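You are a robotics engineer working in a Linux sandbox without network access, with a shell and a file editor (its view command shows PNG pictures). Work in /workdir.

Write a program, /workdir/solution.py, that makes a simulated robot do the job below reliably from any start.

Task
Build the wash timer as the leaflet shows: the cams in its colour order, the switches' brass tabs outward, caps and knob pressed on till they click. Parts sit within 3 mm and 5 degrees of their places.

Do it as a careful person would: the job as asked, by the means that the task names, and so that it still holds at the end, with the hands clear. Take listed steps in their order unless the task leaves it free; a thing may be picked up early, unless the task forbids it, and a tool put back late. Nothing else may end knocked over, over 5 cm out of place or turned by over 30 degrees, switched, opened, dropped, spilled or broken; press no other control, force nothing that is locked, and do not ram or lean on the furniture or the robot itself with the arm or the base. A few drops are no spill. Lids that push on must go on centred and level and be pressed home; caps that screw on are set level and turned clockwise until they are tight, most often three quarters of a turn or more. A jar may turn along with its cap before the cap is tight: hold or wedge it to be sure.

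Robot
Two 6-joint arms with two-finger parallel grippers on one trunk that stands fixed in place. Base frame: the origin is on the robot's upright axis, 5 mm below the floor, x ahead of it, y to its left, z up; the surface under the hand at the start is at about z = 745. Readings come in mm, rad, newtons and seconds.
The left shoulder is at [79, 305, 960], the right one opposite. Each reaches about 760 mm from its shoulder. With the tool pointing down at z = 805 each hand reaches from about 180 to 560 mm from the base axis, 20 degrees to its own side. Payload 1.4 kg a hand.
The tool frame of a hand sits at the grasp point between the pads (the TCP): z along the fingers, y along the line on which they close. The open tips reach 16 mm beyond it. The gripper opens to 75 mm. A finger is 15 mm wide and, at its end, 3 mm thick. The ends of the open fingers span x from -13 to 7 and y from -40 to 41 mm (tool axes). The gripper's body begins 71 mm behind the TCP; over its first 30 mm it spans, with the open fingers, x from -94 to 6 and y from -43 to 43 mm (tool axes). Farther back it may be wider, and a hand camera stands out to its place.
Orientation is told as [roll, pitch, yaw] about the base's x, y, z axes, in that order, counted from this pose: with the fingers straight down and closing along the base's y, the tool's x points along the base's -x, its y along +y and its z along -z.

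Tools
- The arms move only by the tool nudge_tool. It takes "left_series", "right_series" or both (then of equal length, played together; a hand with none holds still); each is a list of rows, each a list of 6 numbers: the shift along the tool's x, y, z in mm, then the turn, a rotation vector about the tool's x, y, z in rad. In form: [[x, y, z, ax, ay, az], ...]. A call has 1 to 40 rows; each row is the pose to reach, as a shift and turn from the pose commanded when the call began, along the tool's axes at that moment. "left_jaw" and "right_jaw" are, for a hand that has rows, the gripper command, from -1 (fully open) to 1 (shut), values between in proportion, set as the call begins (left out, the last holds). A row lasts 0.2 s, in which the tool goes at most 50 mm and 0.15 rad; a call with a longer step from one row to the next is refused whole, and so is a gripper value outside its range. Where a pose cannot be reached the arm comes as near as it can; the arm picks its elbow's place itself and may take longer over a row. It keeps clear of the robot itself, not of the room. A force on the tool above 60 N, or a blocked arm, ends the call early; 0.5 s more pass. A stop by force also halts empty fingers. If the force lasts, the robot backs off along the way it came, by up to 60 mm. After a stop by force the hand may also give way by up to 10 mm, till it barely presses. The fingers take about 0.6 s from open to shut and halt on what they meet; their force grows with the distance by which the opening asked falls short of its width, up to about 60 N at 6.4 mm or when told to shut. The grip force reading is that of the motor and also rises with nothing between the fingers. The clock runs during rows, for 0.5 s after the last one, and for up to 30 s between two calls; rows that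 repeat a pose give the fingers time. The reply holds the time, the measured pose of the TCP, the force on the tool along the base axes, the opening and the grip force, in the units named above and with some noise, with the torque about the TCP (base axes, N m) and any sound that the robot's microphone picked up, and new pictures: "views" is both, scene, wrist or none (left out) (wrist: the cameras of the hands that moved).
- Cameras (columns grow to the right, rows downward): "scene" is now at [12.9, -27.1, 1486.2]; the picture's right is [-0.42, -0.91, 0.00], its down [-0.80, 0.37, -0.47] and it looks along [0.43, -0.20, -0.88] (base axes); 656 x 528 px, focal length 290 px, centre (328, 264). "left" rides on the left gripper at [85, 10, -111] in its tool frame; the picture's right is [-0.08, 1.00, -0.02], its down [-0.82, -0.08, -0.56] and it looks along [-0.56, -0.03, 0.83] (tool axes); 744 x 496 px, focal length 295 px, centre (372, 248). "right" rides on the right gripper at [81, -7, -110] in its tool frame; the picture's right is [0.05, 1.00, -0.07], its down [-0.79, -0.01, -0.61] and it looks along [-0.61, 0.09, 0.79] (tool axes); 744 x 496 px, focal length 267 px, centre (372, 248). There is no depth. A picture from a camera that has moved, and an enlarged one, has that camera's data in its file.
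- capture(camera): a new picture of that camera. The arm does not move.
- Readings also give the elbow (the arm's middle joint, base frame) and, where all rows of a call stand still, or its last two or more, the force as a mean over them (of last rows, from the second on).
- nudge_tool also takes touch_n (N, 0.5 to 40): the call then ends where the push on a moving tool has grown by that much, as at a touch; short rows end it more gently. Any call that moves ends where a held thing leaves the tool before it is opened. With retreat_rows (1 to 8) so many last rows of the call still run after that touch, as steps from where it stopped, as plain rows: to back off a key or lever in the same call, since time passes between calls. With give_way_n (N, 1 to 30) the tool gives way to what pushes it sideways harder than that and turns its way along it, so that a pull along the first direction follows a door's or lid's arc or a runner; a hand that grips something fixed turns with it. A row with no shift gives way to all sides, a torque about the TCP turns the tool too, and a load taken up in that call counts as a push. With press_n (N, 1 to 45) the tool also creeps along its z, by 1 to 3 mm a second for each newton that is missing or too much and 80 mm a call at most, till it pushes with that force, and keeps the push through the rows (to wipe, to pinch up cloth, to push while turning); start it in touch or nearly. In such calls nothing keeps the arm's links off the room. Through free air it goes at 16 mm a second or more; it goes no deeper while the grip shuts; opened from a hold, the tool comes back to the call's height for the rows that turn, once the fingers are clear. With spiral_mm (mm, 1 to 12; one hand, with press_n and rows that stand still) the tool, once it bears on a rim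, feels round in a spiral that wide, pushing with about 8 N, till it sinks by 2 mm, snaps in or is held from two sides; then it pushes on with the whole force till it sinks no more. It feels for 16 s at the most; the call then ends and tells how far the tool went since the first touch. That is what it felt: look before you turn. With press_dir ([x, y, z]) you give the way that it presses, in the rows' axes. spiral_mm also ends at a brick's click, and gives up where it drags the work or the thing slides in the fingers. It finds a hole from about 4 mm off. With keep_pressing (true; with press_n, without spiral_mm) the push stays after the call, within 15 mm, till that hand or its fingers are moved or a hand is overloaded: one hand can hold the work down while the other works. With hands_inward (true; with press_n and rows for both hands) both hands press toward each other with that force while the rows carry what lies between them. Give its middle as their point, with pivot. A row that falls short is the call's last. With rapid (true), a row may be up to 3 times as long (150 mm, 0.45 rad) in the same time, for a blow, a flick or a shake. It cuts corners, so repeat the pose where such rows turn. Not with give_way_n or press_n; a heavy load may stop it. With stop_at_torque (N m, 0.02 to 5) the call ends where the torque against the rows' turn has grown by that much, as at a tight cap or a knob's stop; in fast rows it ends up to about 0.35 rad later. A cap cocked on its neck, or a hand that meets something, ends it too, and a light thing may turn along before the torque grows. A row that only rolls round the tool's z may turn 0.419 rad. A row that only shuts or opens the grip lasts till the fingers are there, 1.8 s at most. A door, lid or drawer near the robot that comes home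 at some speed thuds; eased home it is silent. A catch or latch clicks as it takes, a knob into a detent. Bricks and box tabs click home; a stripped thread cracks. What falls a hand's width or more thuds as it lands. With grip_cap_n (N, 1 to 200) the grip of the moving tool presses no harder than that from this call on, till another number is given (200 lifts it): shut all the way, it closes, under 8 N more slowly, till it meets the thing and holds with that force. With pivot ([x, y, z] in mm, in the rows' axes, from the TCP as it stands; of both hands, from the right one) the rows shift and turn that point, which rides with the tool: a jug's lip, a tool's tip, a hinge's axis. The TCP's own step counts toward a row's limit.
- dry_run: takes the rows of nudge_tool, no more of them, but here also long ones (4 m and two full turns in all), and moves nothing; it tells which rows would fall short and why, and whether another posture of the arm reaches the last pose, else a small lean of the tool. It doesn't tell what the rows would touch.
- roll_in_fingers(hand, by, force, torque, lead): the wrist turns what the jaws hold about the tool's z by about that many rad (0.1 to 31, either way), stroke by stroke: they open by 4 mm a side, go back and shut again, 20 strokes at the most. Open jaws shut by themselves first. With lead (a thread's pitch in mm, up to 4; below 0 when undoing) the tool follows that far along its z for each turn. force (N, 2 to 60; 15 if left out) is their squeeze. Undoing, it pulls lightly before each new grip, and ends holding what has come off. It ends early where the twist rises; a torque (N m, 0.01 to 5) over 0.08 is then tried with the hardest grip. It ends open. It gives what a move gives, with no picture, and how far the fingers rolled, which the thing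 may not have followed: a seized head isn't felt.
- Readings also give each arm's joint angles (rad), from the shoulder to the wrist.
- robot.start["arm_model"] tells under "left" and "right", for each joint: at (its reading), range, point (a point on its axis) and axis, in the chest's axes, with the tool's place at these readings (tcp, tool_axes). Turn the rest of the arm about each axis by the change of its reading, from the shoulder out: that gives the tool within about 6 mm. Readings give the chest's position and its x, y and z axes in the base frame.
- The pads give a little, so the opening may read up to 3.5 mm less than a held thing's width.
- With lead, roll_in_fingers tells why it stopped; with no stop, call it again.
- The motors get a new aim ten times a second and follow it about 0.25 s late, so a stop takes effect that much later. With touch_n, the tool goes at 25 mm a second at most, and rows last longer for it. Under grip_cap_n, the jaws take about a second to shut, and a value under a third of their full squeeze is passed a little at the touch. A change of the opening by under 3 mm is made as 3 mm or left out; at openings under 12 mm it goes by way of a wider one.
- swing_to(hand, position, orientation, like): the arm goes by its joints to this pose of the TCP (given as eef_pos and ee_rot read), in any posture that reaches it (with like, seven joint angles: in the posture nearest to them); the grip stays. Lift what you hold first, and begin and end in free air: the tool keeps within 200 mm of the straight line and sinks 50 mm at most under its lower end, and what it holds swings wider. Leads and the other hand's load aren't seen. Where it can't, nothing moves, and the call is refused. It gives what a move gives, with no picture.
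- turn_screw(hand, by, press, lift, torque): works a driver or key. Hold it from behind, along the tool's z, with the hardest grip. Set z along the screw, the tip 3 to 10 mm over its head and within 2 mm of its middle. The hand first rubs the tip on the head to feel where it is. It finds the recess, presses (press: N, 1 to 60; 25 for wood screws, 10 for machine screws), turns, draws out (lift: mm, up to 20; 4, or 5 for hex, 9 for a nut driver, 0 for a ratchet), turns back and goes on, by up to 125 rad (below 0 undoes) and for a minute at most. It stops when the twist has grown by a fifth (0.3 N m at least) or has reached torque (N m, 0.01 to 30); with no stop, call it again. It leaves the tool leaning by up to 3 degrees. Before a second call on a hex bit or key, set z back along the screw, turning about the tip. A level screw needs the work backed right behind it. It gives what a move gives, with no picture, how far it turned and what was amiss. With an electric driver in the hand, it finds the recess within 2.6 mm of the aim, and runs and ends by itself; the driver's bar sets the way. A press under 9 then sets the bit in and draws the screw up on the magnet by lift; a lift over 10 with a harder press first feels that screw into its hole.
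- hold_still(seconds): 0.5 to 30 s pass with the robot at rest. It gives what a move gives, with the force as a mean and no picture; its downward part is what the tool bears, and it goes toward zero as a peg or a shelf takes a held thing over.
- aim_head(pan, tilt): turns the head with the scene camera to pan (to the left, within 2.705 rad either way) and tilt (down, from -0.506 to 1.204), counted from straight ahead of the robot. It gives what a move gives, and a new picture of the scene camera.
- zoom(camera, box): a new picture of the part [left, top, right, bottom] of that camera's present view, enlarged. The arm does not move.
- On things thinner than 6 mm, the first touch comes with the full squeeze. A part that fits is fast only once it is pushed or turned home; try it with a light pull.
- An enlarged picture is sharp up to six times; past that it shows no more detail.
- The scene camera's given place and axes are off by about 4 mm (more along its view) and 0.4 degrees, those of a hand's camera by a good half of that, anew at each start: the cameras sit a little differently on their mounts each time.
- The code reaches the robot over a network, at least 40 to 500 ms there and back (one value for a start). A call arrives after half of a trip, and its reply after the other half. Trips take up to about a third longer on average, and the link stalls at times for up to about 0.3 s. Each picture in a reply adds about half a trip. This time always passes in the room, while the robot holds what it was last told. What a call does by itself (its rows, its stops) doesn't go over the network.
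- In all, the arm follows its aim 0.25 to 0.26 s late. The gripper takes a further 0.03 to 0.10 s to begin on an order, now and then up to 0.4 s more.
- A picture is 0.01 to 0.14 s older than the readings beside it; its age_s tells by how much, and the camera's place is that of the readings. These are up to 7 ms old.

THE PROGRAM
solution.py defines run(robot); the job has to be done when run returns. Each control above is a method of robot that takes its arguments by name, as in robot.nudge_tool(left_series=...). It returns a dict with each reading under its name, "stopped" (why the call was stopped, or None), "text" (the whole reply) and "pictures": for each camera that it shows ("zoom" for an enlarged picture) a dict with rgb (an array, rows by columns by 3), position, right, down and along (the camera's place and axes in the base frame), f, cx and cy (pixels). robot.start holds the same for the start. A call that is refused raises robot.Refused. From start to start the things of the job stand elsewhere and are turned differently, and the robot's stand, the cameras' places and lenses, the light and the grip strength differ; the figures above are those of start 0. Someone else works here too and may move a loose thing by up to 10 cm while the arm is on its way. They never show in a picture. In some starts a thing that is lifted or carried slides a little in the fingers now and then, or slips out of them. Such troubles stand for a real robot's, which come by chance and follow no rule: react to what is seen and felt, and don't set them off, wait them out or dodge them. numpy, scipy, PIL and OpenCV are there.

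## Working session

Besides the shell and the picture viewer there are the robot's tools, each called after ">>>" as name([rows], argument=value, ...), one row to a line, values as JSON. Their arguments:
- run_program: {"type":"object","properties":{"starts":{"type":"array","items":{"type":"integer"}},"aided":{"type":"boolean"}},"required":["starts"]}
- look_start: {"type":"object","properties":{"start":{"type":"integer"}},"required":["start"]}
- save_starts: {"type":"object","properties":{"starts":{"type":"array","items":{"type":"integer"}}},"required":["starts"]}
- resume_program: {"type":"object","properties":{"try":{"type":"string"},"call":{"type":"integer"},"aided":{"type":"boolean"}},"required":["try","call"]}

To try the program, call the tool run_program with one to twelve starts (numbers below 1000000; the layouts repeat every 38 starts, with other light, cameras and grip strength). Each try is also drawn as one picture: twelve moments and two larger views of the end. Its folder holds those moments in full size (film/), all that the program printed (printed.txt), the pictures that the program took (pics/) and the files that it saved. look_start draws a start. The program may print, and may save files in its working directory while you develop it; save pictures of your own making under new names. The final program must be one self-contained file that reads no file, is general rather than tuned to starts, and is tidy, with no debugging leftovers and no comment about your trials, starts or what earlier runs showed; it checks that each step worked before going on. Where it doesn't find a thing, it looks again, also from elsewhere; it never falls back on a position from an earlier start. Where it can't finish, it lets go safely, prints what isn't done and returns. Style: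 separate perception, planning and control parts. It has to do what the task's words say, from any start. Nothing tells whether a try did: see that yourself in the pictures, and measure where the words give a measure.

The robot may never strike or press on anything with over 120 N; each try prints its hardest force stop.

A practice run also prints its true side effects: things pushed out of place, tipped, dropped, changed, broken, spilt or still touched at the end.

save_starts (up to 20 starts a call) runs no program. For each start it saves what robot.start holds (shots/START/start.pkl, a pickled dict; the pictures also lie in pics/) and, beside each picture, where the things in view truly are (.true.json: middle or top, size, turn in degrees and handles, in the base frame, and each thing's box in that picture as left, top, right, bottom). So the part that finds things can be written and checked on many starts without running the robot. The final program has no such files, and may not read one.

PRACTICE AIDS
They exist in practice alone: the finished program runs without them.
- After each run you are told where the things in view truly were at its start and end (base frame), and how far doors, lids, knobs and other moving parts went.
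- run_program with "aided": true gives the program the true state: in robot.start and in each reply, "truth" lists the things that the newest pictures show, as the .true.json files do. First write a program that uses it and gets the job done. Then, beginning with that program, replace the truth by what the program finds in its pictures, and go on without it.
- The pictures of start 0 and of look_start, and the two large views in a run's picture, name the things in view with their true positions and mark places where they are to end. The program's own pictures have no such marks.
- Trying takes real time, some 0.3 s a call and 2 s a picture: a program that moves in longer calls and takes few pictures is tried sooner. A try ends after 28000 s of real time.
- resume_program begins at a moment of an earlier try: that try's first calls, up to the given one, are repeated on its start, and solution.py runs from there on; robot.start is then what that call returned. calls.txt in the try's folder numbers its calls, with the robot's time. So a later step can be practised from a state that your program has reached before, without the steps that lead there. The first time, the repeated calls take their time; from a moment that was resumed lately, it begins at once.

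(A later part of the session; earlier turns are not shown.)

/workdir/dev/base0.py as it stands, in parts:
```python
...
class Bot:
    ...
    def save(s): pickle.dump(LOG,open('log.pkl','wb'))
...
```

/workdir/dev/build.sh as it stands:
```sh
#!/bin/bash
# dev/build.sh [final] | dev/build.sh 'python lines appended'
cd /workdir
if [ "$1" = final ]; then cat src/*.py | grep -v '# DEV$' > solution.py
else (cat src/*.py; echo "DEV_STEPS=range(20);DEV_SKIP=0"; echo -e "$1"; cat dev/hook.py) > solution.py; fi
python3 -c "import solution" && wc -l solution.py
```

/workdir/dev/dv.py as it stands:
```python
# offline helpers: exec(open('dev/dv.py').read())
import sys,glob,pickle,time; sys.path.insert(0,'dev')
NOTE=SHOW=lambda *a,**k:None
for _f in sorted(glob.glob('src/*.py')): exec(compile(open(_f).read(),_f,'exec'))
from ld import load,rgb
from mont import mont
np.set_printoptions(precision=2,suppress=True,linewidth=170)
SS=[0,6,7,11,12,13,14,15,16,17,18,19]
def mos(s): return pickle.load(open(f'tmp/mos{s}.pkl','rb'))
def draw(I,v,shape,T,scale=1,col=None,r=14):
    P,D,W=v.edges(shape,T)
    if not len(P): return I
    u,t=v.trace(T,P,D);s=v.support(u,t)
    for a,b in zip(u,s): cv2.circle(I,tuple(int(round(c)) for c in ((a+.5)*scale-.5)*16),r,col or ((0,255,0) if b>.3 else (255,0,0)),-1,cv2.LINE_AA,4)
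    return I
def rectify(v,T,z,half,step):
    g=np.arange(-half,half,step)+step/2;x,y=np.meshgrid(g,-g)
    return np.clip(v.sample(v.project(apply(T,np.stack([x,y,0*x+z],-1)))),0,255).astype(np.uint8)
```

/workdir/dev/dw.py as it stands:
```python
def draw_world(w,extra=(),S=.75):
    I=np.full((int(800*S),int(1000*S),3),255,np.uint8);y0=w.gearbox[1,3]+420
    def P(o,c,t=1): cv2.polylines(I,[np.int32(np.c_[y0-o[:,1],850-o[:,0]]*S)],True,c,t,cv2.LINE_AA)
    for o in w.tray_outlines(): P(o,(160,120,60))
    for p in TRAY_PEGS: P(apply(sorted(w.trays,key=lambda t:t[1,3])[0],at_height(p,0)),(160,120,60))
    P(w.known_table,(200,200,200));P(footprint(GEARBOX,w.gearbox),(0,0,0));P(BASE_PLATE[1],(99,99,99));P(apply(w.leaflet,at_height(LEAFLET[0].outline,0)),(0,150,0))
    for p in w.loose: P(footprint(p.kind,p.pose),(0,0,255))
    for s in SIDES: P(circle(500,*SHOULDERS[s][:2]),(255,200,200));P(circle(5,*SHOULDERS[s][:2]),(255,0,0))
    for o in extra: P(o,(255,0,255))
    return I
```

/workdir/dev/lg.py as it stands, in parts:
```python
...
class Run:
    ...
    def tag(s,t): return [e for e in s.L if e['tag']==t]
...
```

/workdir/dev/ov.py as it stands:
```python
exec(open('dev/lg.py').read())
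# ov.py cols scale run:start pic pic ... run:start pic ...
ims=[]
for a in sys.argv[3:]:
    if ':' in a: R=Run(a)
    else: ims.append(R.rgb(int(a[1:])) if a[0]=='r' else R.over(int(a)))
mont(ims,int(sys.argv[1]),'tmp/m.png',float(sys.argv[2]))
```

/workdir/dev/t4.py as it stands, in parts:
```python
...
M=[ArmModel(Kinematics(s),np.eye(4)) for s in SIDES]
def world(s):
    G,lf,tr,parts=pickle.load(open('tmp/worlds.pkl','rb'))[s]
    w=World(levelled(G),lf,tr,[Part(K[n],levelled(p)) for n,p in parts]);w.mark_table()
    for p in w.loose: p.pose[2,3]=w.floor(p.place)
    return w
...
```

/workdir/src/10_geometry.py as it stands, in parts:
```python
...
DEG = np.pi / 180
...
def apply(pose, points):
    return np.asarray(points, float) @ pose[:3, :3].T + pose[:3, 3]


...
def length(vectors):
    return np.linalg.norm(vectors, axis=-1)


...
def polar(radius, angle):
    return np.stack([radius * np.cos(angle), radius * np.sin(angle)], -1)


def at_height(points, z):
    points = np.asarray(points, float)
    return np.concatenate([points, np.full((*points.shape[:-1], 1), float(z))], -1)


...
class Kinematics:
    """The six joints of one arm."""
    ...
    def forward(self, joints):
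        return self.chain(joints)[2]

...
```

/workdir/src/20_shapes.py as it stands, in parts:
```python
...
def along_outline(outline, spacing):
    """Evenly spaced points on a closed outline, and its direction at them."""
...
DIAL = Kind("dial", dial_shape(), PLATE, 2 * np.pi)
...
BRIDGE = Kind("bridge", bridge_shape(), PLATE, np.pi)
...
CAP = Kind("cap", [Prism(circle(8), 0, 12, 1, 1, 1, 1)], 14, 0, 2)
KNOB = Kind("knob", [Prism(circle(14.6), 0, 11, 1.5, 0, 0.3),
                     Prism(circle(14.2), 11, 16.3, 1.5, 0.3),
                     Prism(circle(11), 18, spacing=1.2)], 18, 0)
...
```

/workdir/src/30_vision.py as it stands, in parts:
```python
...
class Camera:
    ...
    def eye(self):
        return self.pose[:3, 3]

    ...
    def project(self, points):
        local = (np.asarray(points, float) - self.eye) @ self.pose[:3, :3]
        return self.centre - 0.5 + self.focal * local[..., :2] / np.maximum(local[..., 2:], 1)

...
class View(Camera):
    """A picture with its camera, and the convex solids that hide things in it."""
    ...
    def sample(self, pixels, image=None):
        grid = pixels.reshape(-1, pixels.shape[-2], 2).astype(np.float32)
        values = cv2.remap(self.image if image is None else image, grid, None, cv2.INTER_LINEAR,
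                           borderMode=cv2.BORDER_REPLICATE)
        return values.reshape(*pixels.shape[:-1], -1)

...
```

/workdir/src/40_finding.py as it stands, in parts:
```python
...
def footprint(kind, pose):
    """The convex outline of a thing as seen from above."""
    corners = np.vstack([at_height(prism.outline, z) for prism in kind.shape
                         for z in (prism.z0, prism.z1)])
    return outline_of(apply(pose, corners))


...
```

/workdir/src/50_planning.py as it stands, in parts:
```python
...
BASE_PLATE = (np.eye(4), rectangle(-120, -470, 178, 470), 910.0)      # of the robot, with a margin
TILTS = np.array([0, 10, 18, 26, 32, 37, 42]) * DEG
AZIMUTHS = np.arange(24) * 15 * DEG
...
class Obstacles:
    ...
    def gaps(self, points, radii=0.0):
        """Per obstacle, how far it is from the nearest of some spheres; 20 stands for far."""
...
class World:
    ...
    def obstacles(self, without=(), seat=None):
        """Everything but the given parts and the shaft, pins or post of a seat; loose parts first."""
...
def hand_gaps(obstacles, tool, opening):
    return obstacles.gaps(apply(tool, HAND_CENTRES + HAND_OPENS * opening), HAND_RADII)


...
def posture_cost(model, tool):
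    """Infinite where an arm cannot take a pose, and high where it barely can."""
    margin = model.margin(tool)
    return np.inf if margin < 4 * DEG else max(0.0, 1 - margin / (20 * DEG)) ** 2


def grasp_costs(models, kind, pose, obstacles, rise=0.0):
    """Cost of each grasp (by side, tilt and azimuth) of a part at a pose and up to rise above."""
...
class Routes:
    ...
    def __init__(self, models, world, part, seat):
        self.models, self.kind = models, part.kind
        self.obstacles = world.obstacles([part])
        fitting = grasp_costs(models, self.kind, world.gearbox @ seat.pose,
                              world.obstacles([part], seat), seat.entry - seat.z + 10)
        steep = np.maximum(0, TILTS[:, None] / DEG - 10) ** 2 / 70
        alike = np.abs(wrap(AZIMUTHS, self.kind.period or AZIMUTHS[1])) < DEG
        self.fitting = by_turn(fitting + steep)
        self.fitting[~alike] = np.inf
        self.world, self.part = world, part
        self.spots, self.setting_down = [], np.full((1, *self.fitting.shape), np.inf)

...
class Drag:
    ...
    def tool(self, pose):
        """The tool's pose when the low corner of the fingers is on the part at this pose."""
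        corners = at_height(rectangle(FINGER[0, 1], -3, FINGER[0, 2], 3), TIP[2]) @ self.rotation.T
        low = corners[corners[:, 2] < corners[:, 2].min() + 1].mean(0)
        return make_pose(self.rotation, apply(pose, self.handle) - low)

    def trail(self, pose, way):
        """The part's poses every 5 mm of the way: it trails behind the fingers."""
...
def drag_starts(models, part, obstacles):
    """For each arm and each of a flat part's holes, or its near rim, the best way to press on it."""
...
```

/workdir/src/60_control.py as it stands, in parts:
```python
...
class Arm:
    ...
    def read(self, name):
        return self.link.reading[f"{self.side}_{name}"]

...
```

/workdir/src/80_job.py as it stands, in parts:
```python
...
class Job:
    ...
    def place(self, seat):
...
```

```bash
cd /workdir && sed -i 's/TILTS = np.array(\[0, 10/TILTS = np.array([-24, -12, 0, 10/; s|np.maximum(0, TILTS\[:, None\] / DEG - 10) \*\* 2 / 70|np.maximum(0, np.abs(TILTS[:, None] / DEG - 5) - 5) ** 2 / 70|' src/50_planning.py && python3 dev/t4.py 19 && python3 - <<'EOF'
import sys;sys.argv=['x']
exec(open('dev/t4.py').read());exec(open('dev/dw.py').read())
w=world(14);w.loose=[p for p in w.loose if p.kind in(BRIDGE,CAP,KNOB,DIAL)];b=[p for p in w.loose if p.kind is BRIDGE][0]
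ev=w.obstacles([b]);rim = at_height(along_outline(footprint(b.kind, np.eye(4)), 6)[0], 1);core = rim * (1 - 5 / length(rim))[:, None]
for d in drag_starts(M,b,w.obstacles(w.loose)):
  if apply(b.pose,d.handle)[1]<b.place[1]-20:
    print(d.cost,ev.gaps(apply(b.pose,core)).round())
    for h in (165,180,195):
      for p in d.trail(b.pose,200*at_height(polar(1,h*DEG),0))[10::10]:
        g=ev.gaps(apply(p,core));hg=hand_gaps(ev,d.tool(p),0);print(h,np.where(g<3)[0],g[g<3],np.where(hg<3)[0],posture_cost(M[1],d.tool(p)),grasp_costs(M,BRIDGE,p,w.obstacles(w.loose)).min())
EOF
```

```text
19 10 swi:(dragr30 t30 c0.0)R10R10 bri:(dragr30 t30 c0.0)R10
1.5108316576464191 [20. 20. 20. 20. 20. 20. 20. 20. 20. 20. 20. 20. 20. 20. 17. 12. 20. 20. 20. 20. 20. 20. 20. 20. 20. 20. 20. 20. 20.]
165 [15] [-1.85] [] 0.0 inf
165 [ 3 15] [ 2.57 -0.88] [12] 0.0 inf
165 [15 21] [-1.04 -1.08] [] 0.0 0.8014749426724607
165 [15] [-1.8] [] 0.0 1.518875404465025
180 [] [] [] 0.0 inf
180 [3] [-4.91] [] 0.0 inf
180 [3] [-5.64] [] 0.0 0.7478880017548752
180 [3] [0.71] [] 0.0 0.25032850934421974
195 [] [] [] 0.0 inf
195 [0 3] [-11.96  -3.68] [0] 0.0 inf
195 [3] [2.01] [] 0.0 1.1788606854939858
195 [3] [-0.2] [] 0.0 0.25032850934421974
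```

```bash
cd /workdir && python3 - <<'EOF'
import sys;sys.argv=['x']
exec(open('dev/t4.py').read())
w=world(14);w.loose=[p for p in w.loose if p.kind in(BRIDGE,CAP,KNOB,DIAL)];b=[p for p in w.loose if p.kind is BRIDGE][0]
ev=w.obstacles([b]);rim = at_height(along_outline(footprint(b.kind, np.eye(4)), 6)[0], 1);core = rim * (1 - 5 / length(rim))[:, None]
for d in drag_starts(M,b,w.obstacles(w.loose)):
  if apply(b.pose,d.handle)[1]<b.place[1]-20:
      print(d.rotation)
      for p in d.trail(b.pose,200*at_height(polar(1,np.pi),0))[::2]:
        g=ev.gaps(apply(p,core));hg=hand_gaps(ev,d.tool(p),0);print(np.where(g<1)[0],np.where(hg<3)[0],hg[hg<3],'%.1f'%posture_cost(M[1],d.tool(p)),end='; ')
EOF
```

```text
[[-0.44 -0.47  0.76]
 [-0.68  0.73  0.06]
 [-0.59 -0.49 -0.64]]
[] [] [] 0.0; [] [] [] 0.0; [] [] [] 0.0; [] [] [] 0.0; [] [] [] 0.0; [] [] [] 0.0; [] [12] [2.96] 0.0; [] [12] [2.96] 0.0; [3] [12] [0.94] 0.0; [3] [12] [0.94] 0.0; [3] [] [] 0.0; [3] [] [] 0.0; [] [] [] 0.0; [3] [] [] 0.0; [3] [] [] 0.0; [3] [] [] 0.0; [3] [] [] 0.0; [3] [] [] 0.0; [3] [] [] 0.0; [3] [] [] 0.0; [3] [] [] 0.0; 
```

```bash
cd /workdir && dev/build.sh 'DEV_STEPS=[13,14,15,18]'
```

```text
2035 solution.py
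```

>>> run_program(starts=[11,12,14,6])

```text
start 11: the program ran to its end; ended at 530 s after 295 calls; force stops 0; side effects: none; picture: runs/012_start11/film.png
truly, at the start (base frame, mm): timer gearbox middle [476.0, 58.0, 793.0], turned 114.0 degrees; ratchet wheel middle [480.0, 396.0, 739.0], turned -106.0 degrees; red cam middle [436.0, 278.0, 739.0], turned 113.0 degrees; switch block middle [471.0, -185.0, 739.0], turned 43.0 degrees; white cam middle [493.0, 535.0, 735.0], turned 149.0 degrees; switch block middle [486.0, -254.0, 739.0], turned -126.0 degrees; blue cam middle [300.0, 484.0, 735.0], turned 3.0 degrees; switch block middle [372.0, -210.0, 735.0], turned -32.0 degrees; yellow cam middle [567.0, 366.0, 739.0], turned 47.0 degrees; switch block middle [528.0, -164.0, 739.0], turned 113.0 degrees; switch block middle [582.0, -231.0, 739.0], turned 65.0 degrees; orange cam middle [320.0, 325.0, 735.0], turned -85.0 degrees; switch block middle [548.0, -290.0, 739.0], turned 45.0 degrees; pillar middle [587.0, -116.0, 764.0], turned 102.0 degrees; pillar middle [502.0, -119.0, 764.0], turned -151.0 degrees; bridge plate middle [659.0, -181.0, 739.0], turned 98.0 degrees
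truly, at the end (base frame, mm): timer gearbox middle [476.0, 58.0, 793.0], turned 114.0 degrees; ratchet wheel middle [480.0, 396.0, 739.0], turned -106.0 degrees; red cam middle [436.0, 278.0, 739.0], turned 113.0 degrees; switch block middle [470.0, -185.0, 739.0], turned 42.0 degrees; white cam middle [493.0, 535.0, 735.0], turned 149.0 degrees; switch block middle [485.0, -254.0, 739.0], turned -126.0 degrees; blue cam middle [300.0, 484.0, 735.0], turned 3.0 degrees; switch block middle [372.0, -210.0, 735.0], turned -32.0 degrees; yellow cam middle [567.0, 366.0, 739.0], turned 47.0 degrees; switch block middle [527.0, -164.0, 739.0], turned 113.0 degrees; green cam middle [563.0, 442.0, 739.0], turned 31.0 degrees; switch block middle [374.0, -56.0, 735.0], turned 45.0 degrees; orange cam middle [320.0, 325.0, 735.0], turned -85.0 degrees; switch block middle [547.0, -290.0, 739.0], turned 45.0 degrees; pillar middle [513.0, -23.0, 798.0], turned 112.0 degrees; pillar middle [439.0, 138.0, 798.0], turned 110.0 degrees
165 trouble what=the bridge is not where it was
194 trouble what=the bridge is not where it was
228 trouble what=the bridge is not where it was
calls [295, 146] wall 620 cpu 59 sim 529.7

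start 12: the program ran to its end; ended at 396 s after 224 calls; force stops 0; side effects: none; picture: runs/012_start12/film.png
truly, at the start (base frame, mm): timer gearbox middle [479.0, 179.0, 801.0], turned 133.0 degrees; ratchet wheel middle [528.0, 328.0, 747.0], turned -94.0 degrees; red cam middle [683.0, 476.0, 747.0], turned 124.0 degrees; switch block middle [380.0, -51.0, 747.0], turned -82.0 degrees; white cam middle [634.0, 391.0, 747.0], turned 177.0 degrees; switch block middle [376.0, -129.0, 747.0], turned -44.0 degrees; blue cam middle [400.0, 438.0, 743.0], turned -11.0 degrees; switch block middle [370.0, -219.0, 747.0], turned 76.0 degrees; yellow cam middle [462.0, 374.0, 747.0], turned -69.0 degrees; switch block middle [458.0, -98.0, 747.0], turned 120.0 degrees; switch block middle [423.0, -169.0, 747.0], turned -60.0 degrees; orange cam middle [514.0, 465.0, 747.0], turned 99.0 degrees; switch block middle [493.0, -164.0, 747.0], turned 157.0 degrees; pillar middle [484.0, -46.0, 772.0], turned -133.0 degrees; pillar middle [459.0, -24.0, 772.0], turned 100.0 degrees; bridge plate middle [548.0, -156.0, 747.0], turned 82.0 degrees
truly, at the end (base frame, mm): timer gearbox middle [479.0, 179.0, 801.0], turned 133.0 degrees; ratchet wheel middle [528.0, 328.0, 747.0], turned -94.0 degrees; red cam middle [683.0, 476.0, 747.0], turned 124.0 degrees; switch block middle [381.0, -52.0, 747.0], turned -81.0 degrees; white cam middle [634.0, 391.0, 747.0], turned 177.0 degrees; switch block middle [377.0, -129.0, 747.0], turned -44.0 degrees; blue cam middle [400.0, 438.0, 743.0], turned -11.0 degrees; switch block middle [371.0, -219.0, 747.0], turned 76.0 degrees; yellow cam middle [462.0, 374.0, 747.0], turned -69.0 degrees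; switch block middle [459.0, -98.0, 747.0], turned 120.0 degrees; green cam middle [620.0, 458.0, 747.0], turned -86.0 degrees; switch block middle [425.0, -170.0, 747.0], turned -59.0 degrees; orange cam middle [514.0, 465.0, 747.0], turned 99.0 degrees; switch block middle [495.0, -165.0, 747.0], turned 158.0 degrees; pillar middle [539.0, 115.0, 806.0], turned -106.0 degrees; pillar middle [419.0, 244.0, 806.0], turned -73.0 degrees
calls [224, 103] wall 457 cpu 34 sim 396.1

start 14: the program ran to its end; ended at 562 s after 322 calls; force stops 0; side effects: none; picture: runs/012_start14/film.png
truly, at the start (base frame, mm): timer gearbox middle [488.0, -28.0, 804.0], turned -150.0 degrees; ratchet wheel middle [505.0, 367.0, 750.0], turned -30.0 degrees; red cam middle [538.0, 187.0, 750.0], turned -44.0 degrees; switch block middle [553.0, -257.0, 750.0], turned 114.0 degrees; white cam middle [347.0, 224.0, 746.0], turned -53.0 degrees; switch block middle [581.0, -306.0, 750.0], turned 114.0 degrees; blue cam middle [529.0, 453.0, 746.0], turned 163.0 degrees; switch block middle [475.0, -397.0, 746.0], turned -110.0 degrees; yellow cam middle [452.0, 163.0, 750.0], turned 53.0 degrees; switch block middle [574.0, -377.0, 750.0], turned 36.0 degrees; green cam middle [316.0, 297.0, 746.0], turned 138.0 degrees; switch block middle [661.0, -297.0, 750.0], turned -155.0 degrees; orange cam middle [370.0, 409.0, 746.0], turned -117.0 degrees; switch block middle [451.0, -275.0, 746.0], turned -33.0 degrees; pillar middle [638.0, -206.0, 775.0], turned -124.0 degrees; pillar middle [579.0, -177.0, 775.0], turned 41.0 degrees
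truly, at the end (base frame, mm): timer gearbox middle [488.0, -28.0, 804.0], turned -150.0 degrees; ratchet wheel middle [505.0, 367.0, 750.0], turned -30.0 degrees; red cam middle [538.0, 187.0, 750.0], turned -44.0 degrees; switch block middle [551.0, -257.0, 750.0], turned 114.0 degrees; white cam middle [347.0, 224.0, 746.0], turned -53.0 degrees; switch block middle [436.0, -174.0, 746.0], turned 135.0 degrees; blue cam middle [529.0, 453.0, 746.0], turned 163.0 degrees; switch block middle [475.0, -397.0, 746.0], turned -110.0 degrees; yellow cam middle [452.0, 163.0, 750.0], turned 53.0 degrees; switch block middle [499.0, -128.0, 746.0], turned 120.0 degrees; green cam middle [316.0, 297.0, 746.0], turned 138.0 degrees; switch block middle [441.0, 77.0, 746.0], turned -120.0 degrees; orange cam middle [370.0, 409.0, 746.0], turned -117.0 degrees; switch block middle [451.0, -275.0, 746.0], turned -33.0 degrees; pillar middle [412.0, -72.0, 809.0], turned 10.0 degrees; bridge plate middle [488.0, -28.0, 842.0], turned 30.0 degrees
calls [322, 134] wall 664 cpu 43 sim 562.1

start 6: the program ran to its end; ended at 330 s after 176 calls; force stops 0; side effects: timer tray b was pushed out of place; picture: runs/012_start6/film.png
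truly, at the start (base frame, mm): timer gearbox middle [485.0, -183.0, 810.0], turned -74.0 degrees; ratchet wheel middle [441.0, 156.0, 756.0], turned 30.0 degrees; red cam middle [514.0, 175.0, 756.0], turned -101.0 degrees; switch block middle [339.0, -417.0, 752.0], turned 114.0 degrees; white cam middle [349.0, 148.0, 752.0], turned -162.0 degrees; switch block middle [462.0, -499.0, 756.0], turned -173.0 degrees; blue cam middle [603.0, 280.0, 752.0], turned -56.0 degrees; switch block middle [356.0, -537.0, 752.0], turned -163.0 degrees; yellow cam middle [613.0, 127.0, 756.0], turned -174.0 degrees; switch block middle [524.0, -426.0, 756.0], turned 131.0 degrees; green cam middle [437.0, 27.0, 756.0], turned -79.0 degrees; switch block middle [528.0, -495.0, 756.0], turned 82.0 degrees; orange cam middle [471.0, 265.0, 752.0], turned 87.0 degrees; switch block middle [474.0, -559.0, 756.0], turned 141.0 degrees; pillar middle [529.0, -360.0, 781.0], turned -142.0 degrees; pillar middle [472.0, -365.0, 781.0], turned -123.0 degrees
truly, at the end (base frame, mm): timer gearbox middle [584.0, -389.0, 810.0], turned -129.0 degrees; ratchet wheel middle [441.0, 156.0, 756.0], turned 30.0 degrees; red cam middle [514.0, 175.0, 756.0], turned -101.0 degrees; white cam middle [349.0, 148.0, 752.0], turned -162.0 degrees; blue cam middle [603.0, 280.0, 752.0], turned -56.0 degrees; yellow cam middle [613.0, 127.0, 756.0], turned -174.0 degrees; switch block middle [520.0, -598.0, 756.0], turned 122.0 degrees; green cam middle [437.0, 27.0, 756.0], turned -79.0 degrees; orange cam middle [471.0, 265.0, 752.0], turned 87.0 degrees; pillar middle [528.0, -458.0, 815.0], turned 173.0 degrees; pillar middle [640.0, -321.0, 815.0], turned -148.0 degrees; bridge plate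 middle [615.0, -623.0, 756.0], turned 95.0 degrees; programme dial middle [528.0, 33.0, 756.0], turned -58.0 degrees; retaining cap middle [350.0, -66.0, 755.0], turned 125.0 degrees; timer knob middle [358.0, -93.0, 757.0], turned -99.0 degrees; cam tray middle [510.0, 109.0, 755.0], turned -89.0 degrees
117 trouble what=the bridge is not where it was
Traceback (most recent call last):
  File "solution.py", line 2031, in run
    try: _run(_Proxy(robot))
         ~~~~^^^^^^^^^^^^^^^
  File "solution.py", line 1997, in run
    Job(robot).build()
    ~~~~~~~~~~~~~~~~^^
  File "solution.py", line 1992, in build
    self.place(seat)
    ~~~~~~~~~~^^^^^^
  File "solution.py", line 1960, in place
    move = next_action(self.models, world, self.steps[len(world.fitted):])
  File "solution.py", line 1477, in next_action
    raise Trouble(f"the {seats[0].kind.name} is out of reach")
<run_path>.Trouble: the bridge is out of reach

calls [176, 86] wall 399 cpu 37 sim 329.7
```

```bash
cd /workdir && cat > dev/n.sh <<'EOF'
#!/bin/bash
# n.sh run:start pattern [from to]
awk -v a=${3:-0} -v b=${4:-99999} '$1>=a && $1<=b' runs/${1/:/_start}/notes.txt | grep -E "$2" | cut -c1-140
EOF
chmod +x dev/n.sh; dev/n.sh 012:6 . 104 140; dev/n.sh 012:6 'move|survey' 140;  for s in 11 12 14; do echo $s; dev/n.sh 012:$s ' drag| on |pressed|trail|trouble|TEXT'; done
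```

```text
105   (gearbox pic 56 score 0.86)
105 aim miss=[-1.68 -0.22 -5.84 -0.49 0.48 -0.08] left=[-0.70 0.27 -0.01 -0.08] trim=[0.10 -0.12 0.10]
107   (gearbox pic 57 score 0.87)
107 aim miss=[-1.43 -0.29 -6.10 -0.53 0.37 0.10] left=[-0.40 0.21 -0.01 0.10] trim=[0.05 -0.11 -0.07]
108 tap depth=6 at=[-0.99 0.29 -5.10 -0.73 0.32 -0.11]
109   (held pic 58 score 0.99)
110   (gearbox pic 59 score 0.86)
110 tapped kind=pillar at=[0.45 -0.27 -6.10 -0.93 0.02 0.15]
111 lowered at=[0.73 0.98 1.57 0.08 0.03 -0.30]
114   (gearbox pic 60 score 0.85)
115   (seated pic 61 score 0.97)
115 seated score=0.97 at=[-0.31 0.29 -0.27 0.01 0.13 0.99]
115 drag kind=bridge side=right handle=[88.0 0.00 8.00] cost=0.00 tilt=30.00
117   (lying pic 62 score 0.00)
117 trouble what=the bridge is not where it was
132 survey g=0.92 n=18 of=18
132 move kind=cap side=right tilt=32.00 cost=2.93 stop=True
134   (lying pic 76 score 0.98)
134 seen d=[-0.45 -1.13 3.76 -0.29 0.21 0.81]
136   (lying pic 77 score 0.91)
136 seen2 d=[-0.01 -1.25 0.62 -0.11 -0.01 0.12] miss=[5.27 4.77 10.5 -0.49 -0.48 0.71]
140 down miss=[3.80 -0.06 4.38 -0.21 -0.44 0.16]
159 move kind=knob side=right tilt=42.00 cost=5.52 stop=True
11
161 drag kind=bridge side=right handle=[-88.0 0.00 8.00] cost=0.40 tilt=38.00
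165 trouble what=the bridge is not where it was
180 drag kind=bridge side=right handle=[-88.0 0.00 8.00] cost=0.40 tilt=38.00
189 on miss=[-1.30 -0.42 -4.67 -0.07 0.46 0.17]
190 pressed miss=[-1.17 -1.89 -5.61 -0.07 0.45 -0.02]
192 dragged way=[-128.3 32.8 -4.52] asked=[-125.6 33.6 0.00]
194 trouble what=the bridge is not where it was
228 trouble what=the bridge is not where it was
12
171 drag kind=dial side=left handle=[13.8 -9.96 8.00] cost=1.79 tilt=42.00
179 on miss=[1.95 2.01 -0.02 0.42 -0.79 0.16]
180 pressed miss=[1.66 2.15 -0.79 0.39 -0.71 0.33]
182 dragged way=[-73.5 19.9 -0.45] asked=[-67.6 18.1 0.00]
184 trail d=[-1.49 8.16 -0.27 0.08 -0.12 28.9]
14
137 drag kind=bridge side=right handle=[0.00 0.00 8.00] cost=0.96 tilt=46.00
145 on miss=[1.18 0.61 -1.35 0.07 -0.11 0.09]
146 pressed miss=[1.19 0.44 -4.15 -0.03 -0.19 0.20]
148 dragged way=[-25.8 -24.0 -3.46] asked=[-21.2 -21.2 0.00]
150 trail d=[0.24 -0.84 0.28 -0.28 0.17 -0.23]
150 drag kind=bridge side=right handle=[88.0 0.00 8.00] cost=0.40 tilt=38.00
156 on miss=[-0.45 -0.12 -3.31 -0.17 -0.14 -0.02]
157 pressed miss=[0.54 0.13 -3.43 -0.10 -0.36 -0.02]
159 dragged way=[7.49 29.6 -0.81] asked=[7.76 29.0 0.00]
161 trail d=[-1.15 -4.57 0.50 0.14 0.18 -0.35]
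232 drag kind=bridge side=right handle=[-88.0 0.00 8.00] cost=0.70 tilt=42.00
239 on miss=[0.88 -1.53 -1.84 -0.09 -0.32 -0.34]
240 pressed miss=[0.96 -1.46 -2.80 -0.08 -0.35 -0.19]
242 dragged way=[-168.5 -42.7 -3.46] asked=[-164.2 -44.0 0.00]
244 trail d=[7.25 -5.13 -0.75 0.18 -0.29 -3.57]
```

```bash
cd /workdir && python3 dev/ov.py 3 .6 012:6 60 62 012:11 $(dev/n.sh 012:11 'lying' 163 165 | awk '{print $4}') $(dev/n.sh 012:11 'lying' 194 194 | awk '{print $4}') $(dev/n.sh 012:11 'lying' 228 228 | awk '{print $4}'); dev/n.sh 012:11 . 209 229;  python3 - <<'EOF'
exec(open('/workdir/dev/lg.py').read())
R=Run('012:6')
for e in R.tag('follow'):
    if 112<e['n']<118: print(e['n'],[Kinematics('right').forward(e[k])[:3,3] for k in('before','goal','after')],e['rows'])
EOF
```

```text
209 survey g=0.93 n=18 of=18
209 move kind=bridge side=right tilt=32.00 cost=2.89 stop=True
211   (lying pic 104 score 0.94)
211 seen d=[-4.58 -1.94 -5.08 -0.25 0.11 -0.49]
213   (lying pic 105 score 0.88)
213 seen2 d=[0.22 5.22 -2.73 -0.09 0.08 0.49] miss=[0.17 4.82 -4.07 -0.58 -0.02 0.55]
215 down miss=[2.95 -1.46 -2.64 0.03 -0.79 -0.24]
218   (held pic 106 score 0.83)
218 taken w=33.60 d=[-0.91 0.46 3.35 0.38 -0.28 -0.26]
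220   (held pic 107 score 0.92)
221 set d=[0.89 2.96 -0.97 0.34 -0.19 0.02]
224 move kind=bridge side=left tilt=10.00 cost=0.03 stop=False
226   (lying pic 108 score 0.87)
226 seen d=[5.86 -7.43 -3.36 -0.44 -0.03 0.13]
228   (lying pic 109 score 0.08)
228 trouble what=the bridge is not where it was
113 [array([456.39, -94.13, 842.24]), array([456.46, -94.09, 872.31]), array([456.29, -95.5 , 872.1 ])] 6
116 [array([456.29, -95.5 , 872.1 ]), array([ 626.27, -350.18,  836.22]), array([ 631.28, -321.48,  869.82])] 22
```

View /workdir/tmp/m.png

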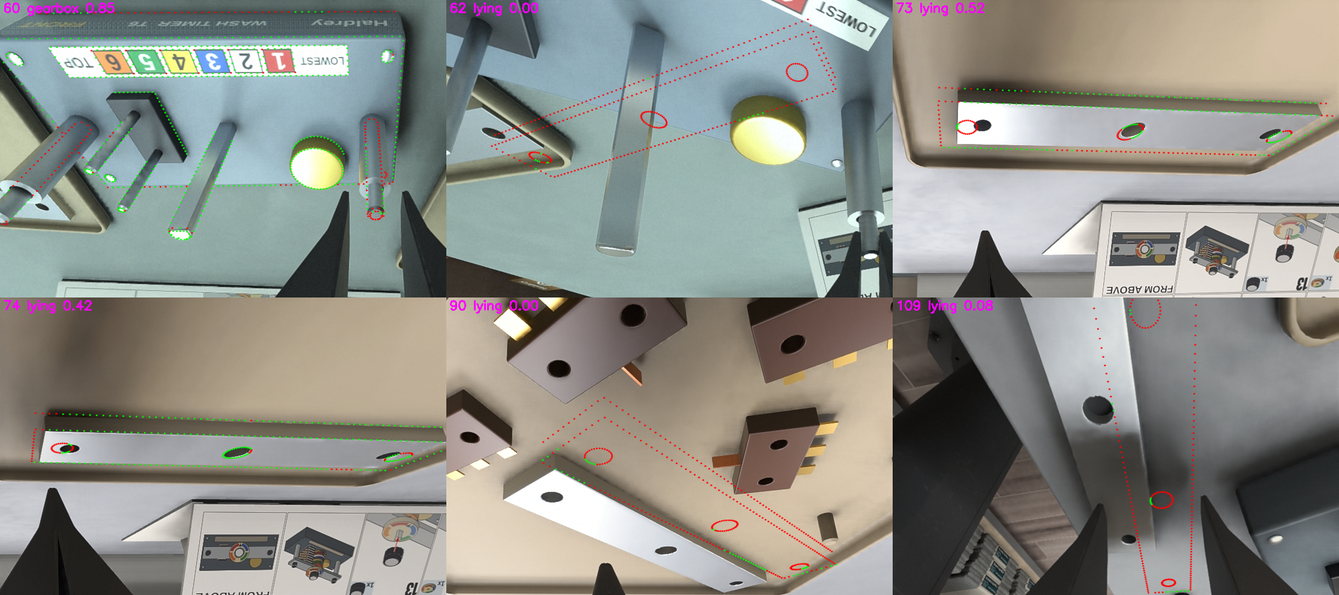

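```bash
cd /workdir
python3 - <<'EOF'
import sys;sys.argv=['x']
exec(open('dev/t4.py').read())
w=world(13);v=View(mos(13));x,y=np.meshgrid(np.arange(-210,210,.3),np.arange(297,0,-.3))
Image=__import__('PIL.Image').Image
Image.fromarray(np.clip(v.sample(v.project(apply(w.leaflet,np.stack([x,y,0*x],-1)))),0,255).astype(np.uint8)).save('tmp/m.png')
EOF
```

```text
(no output)
```

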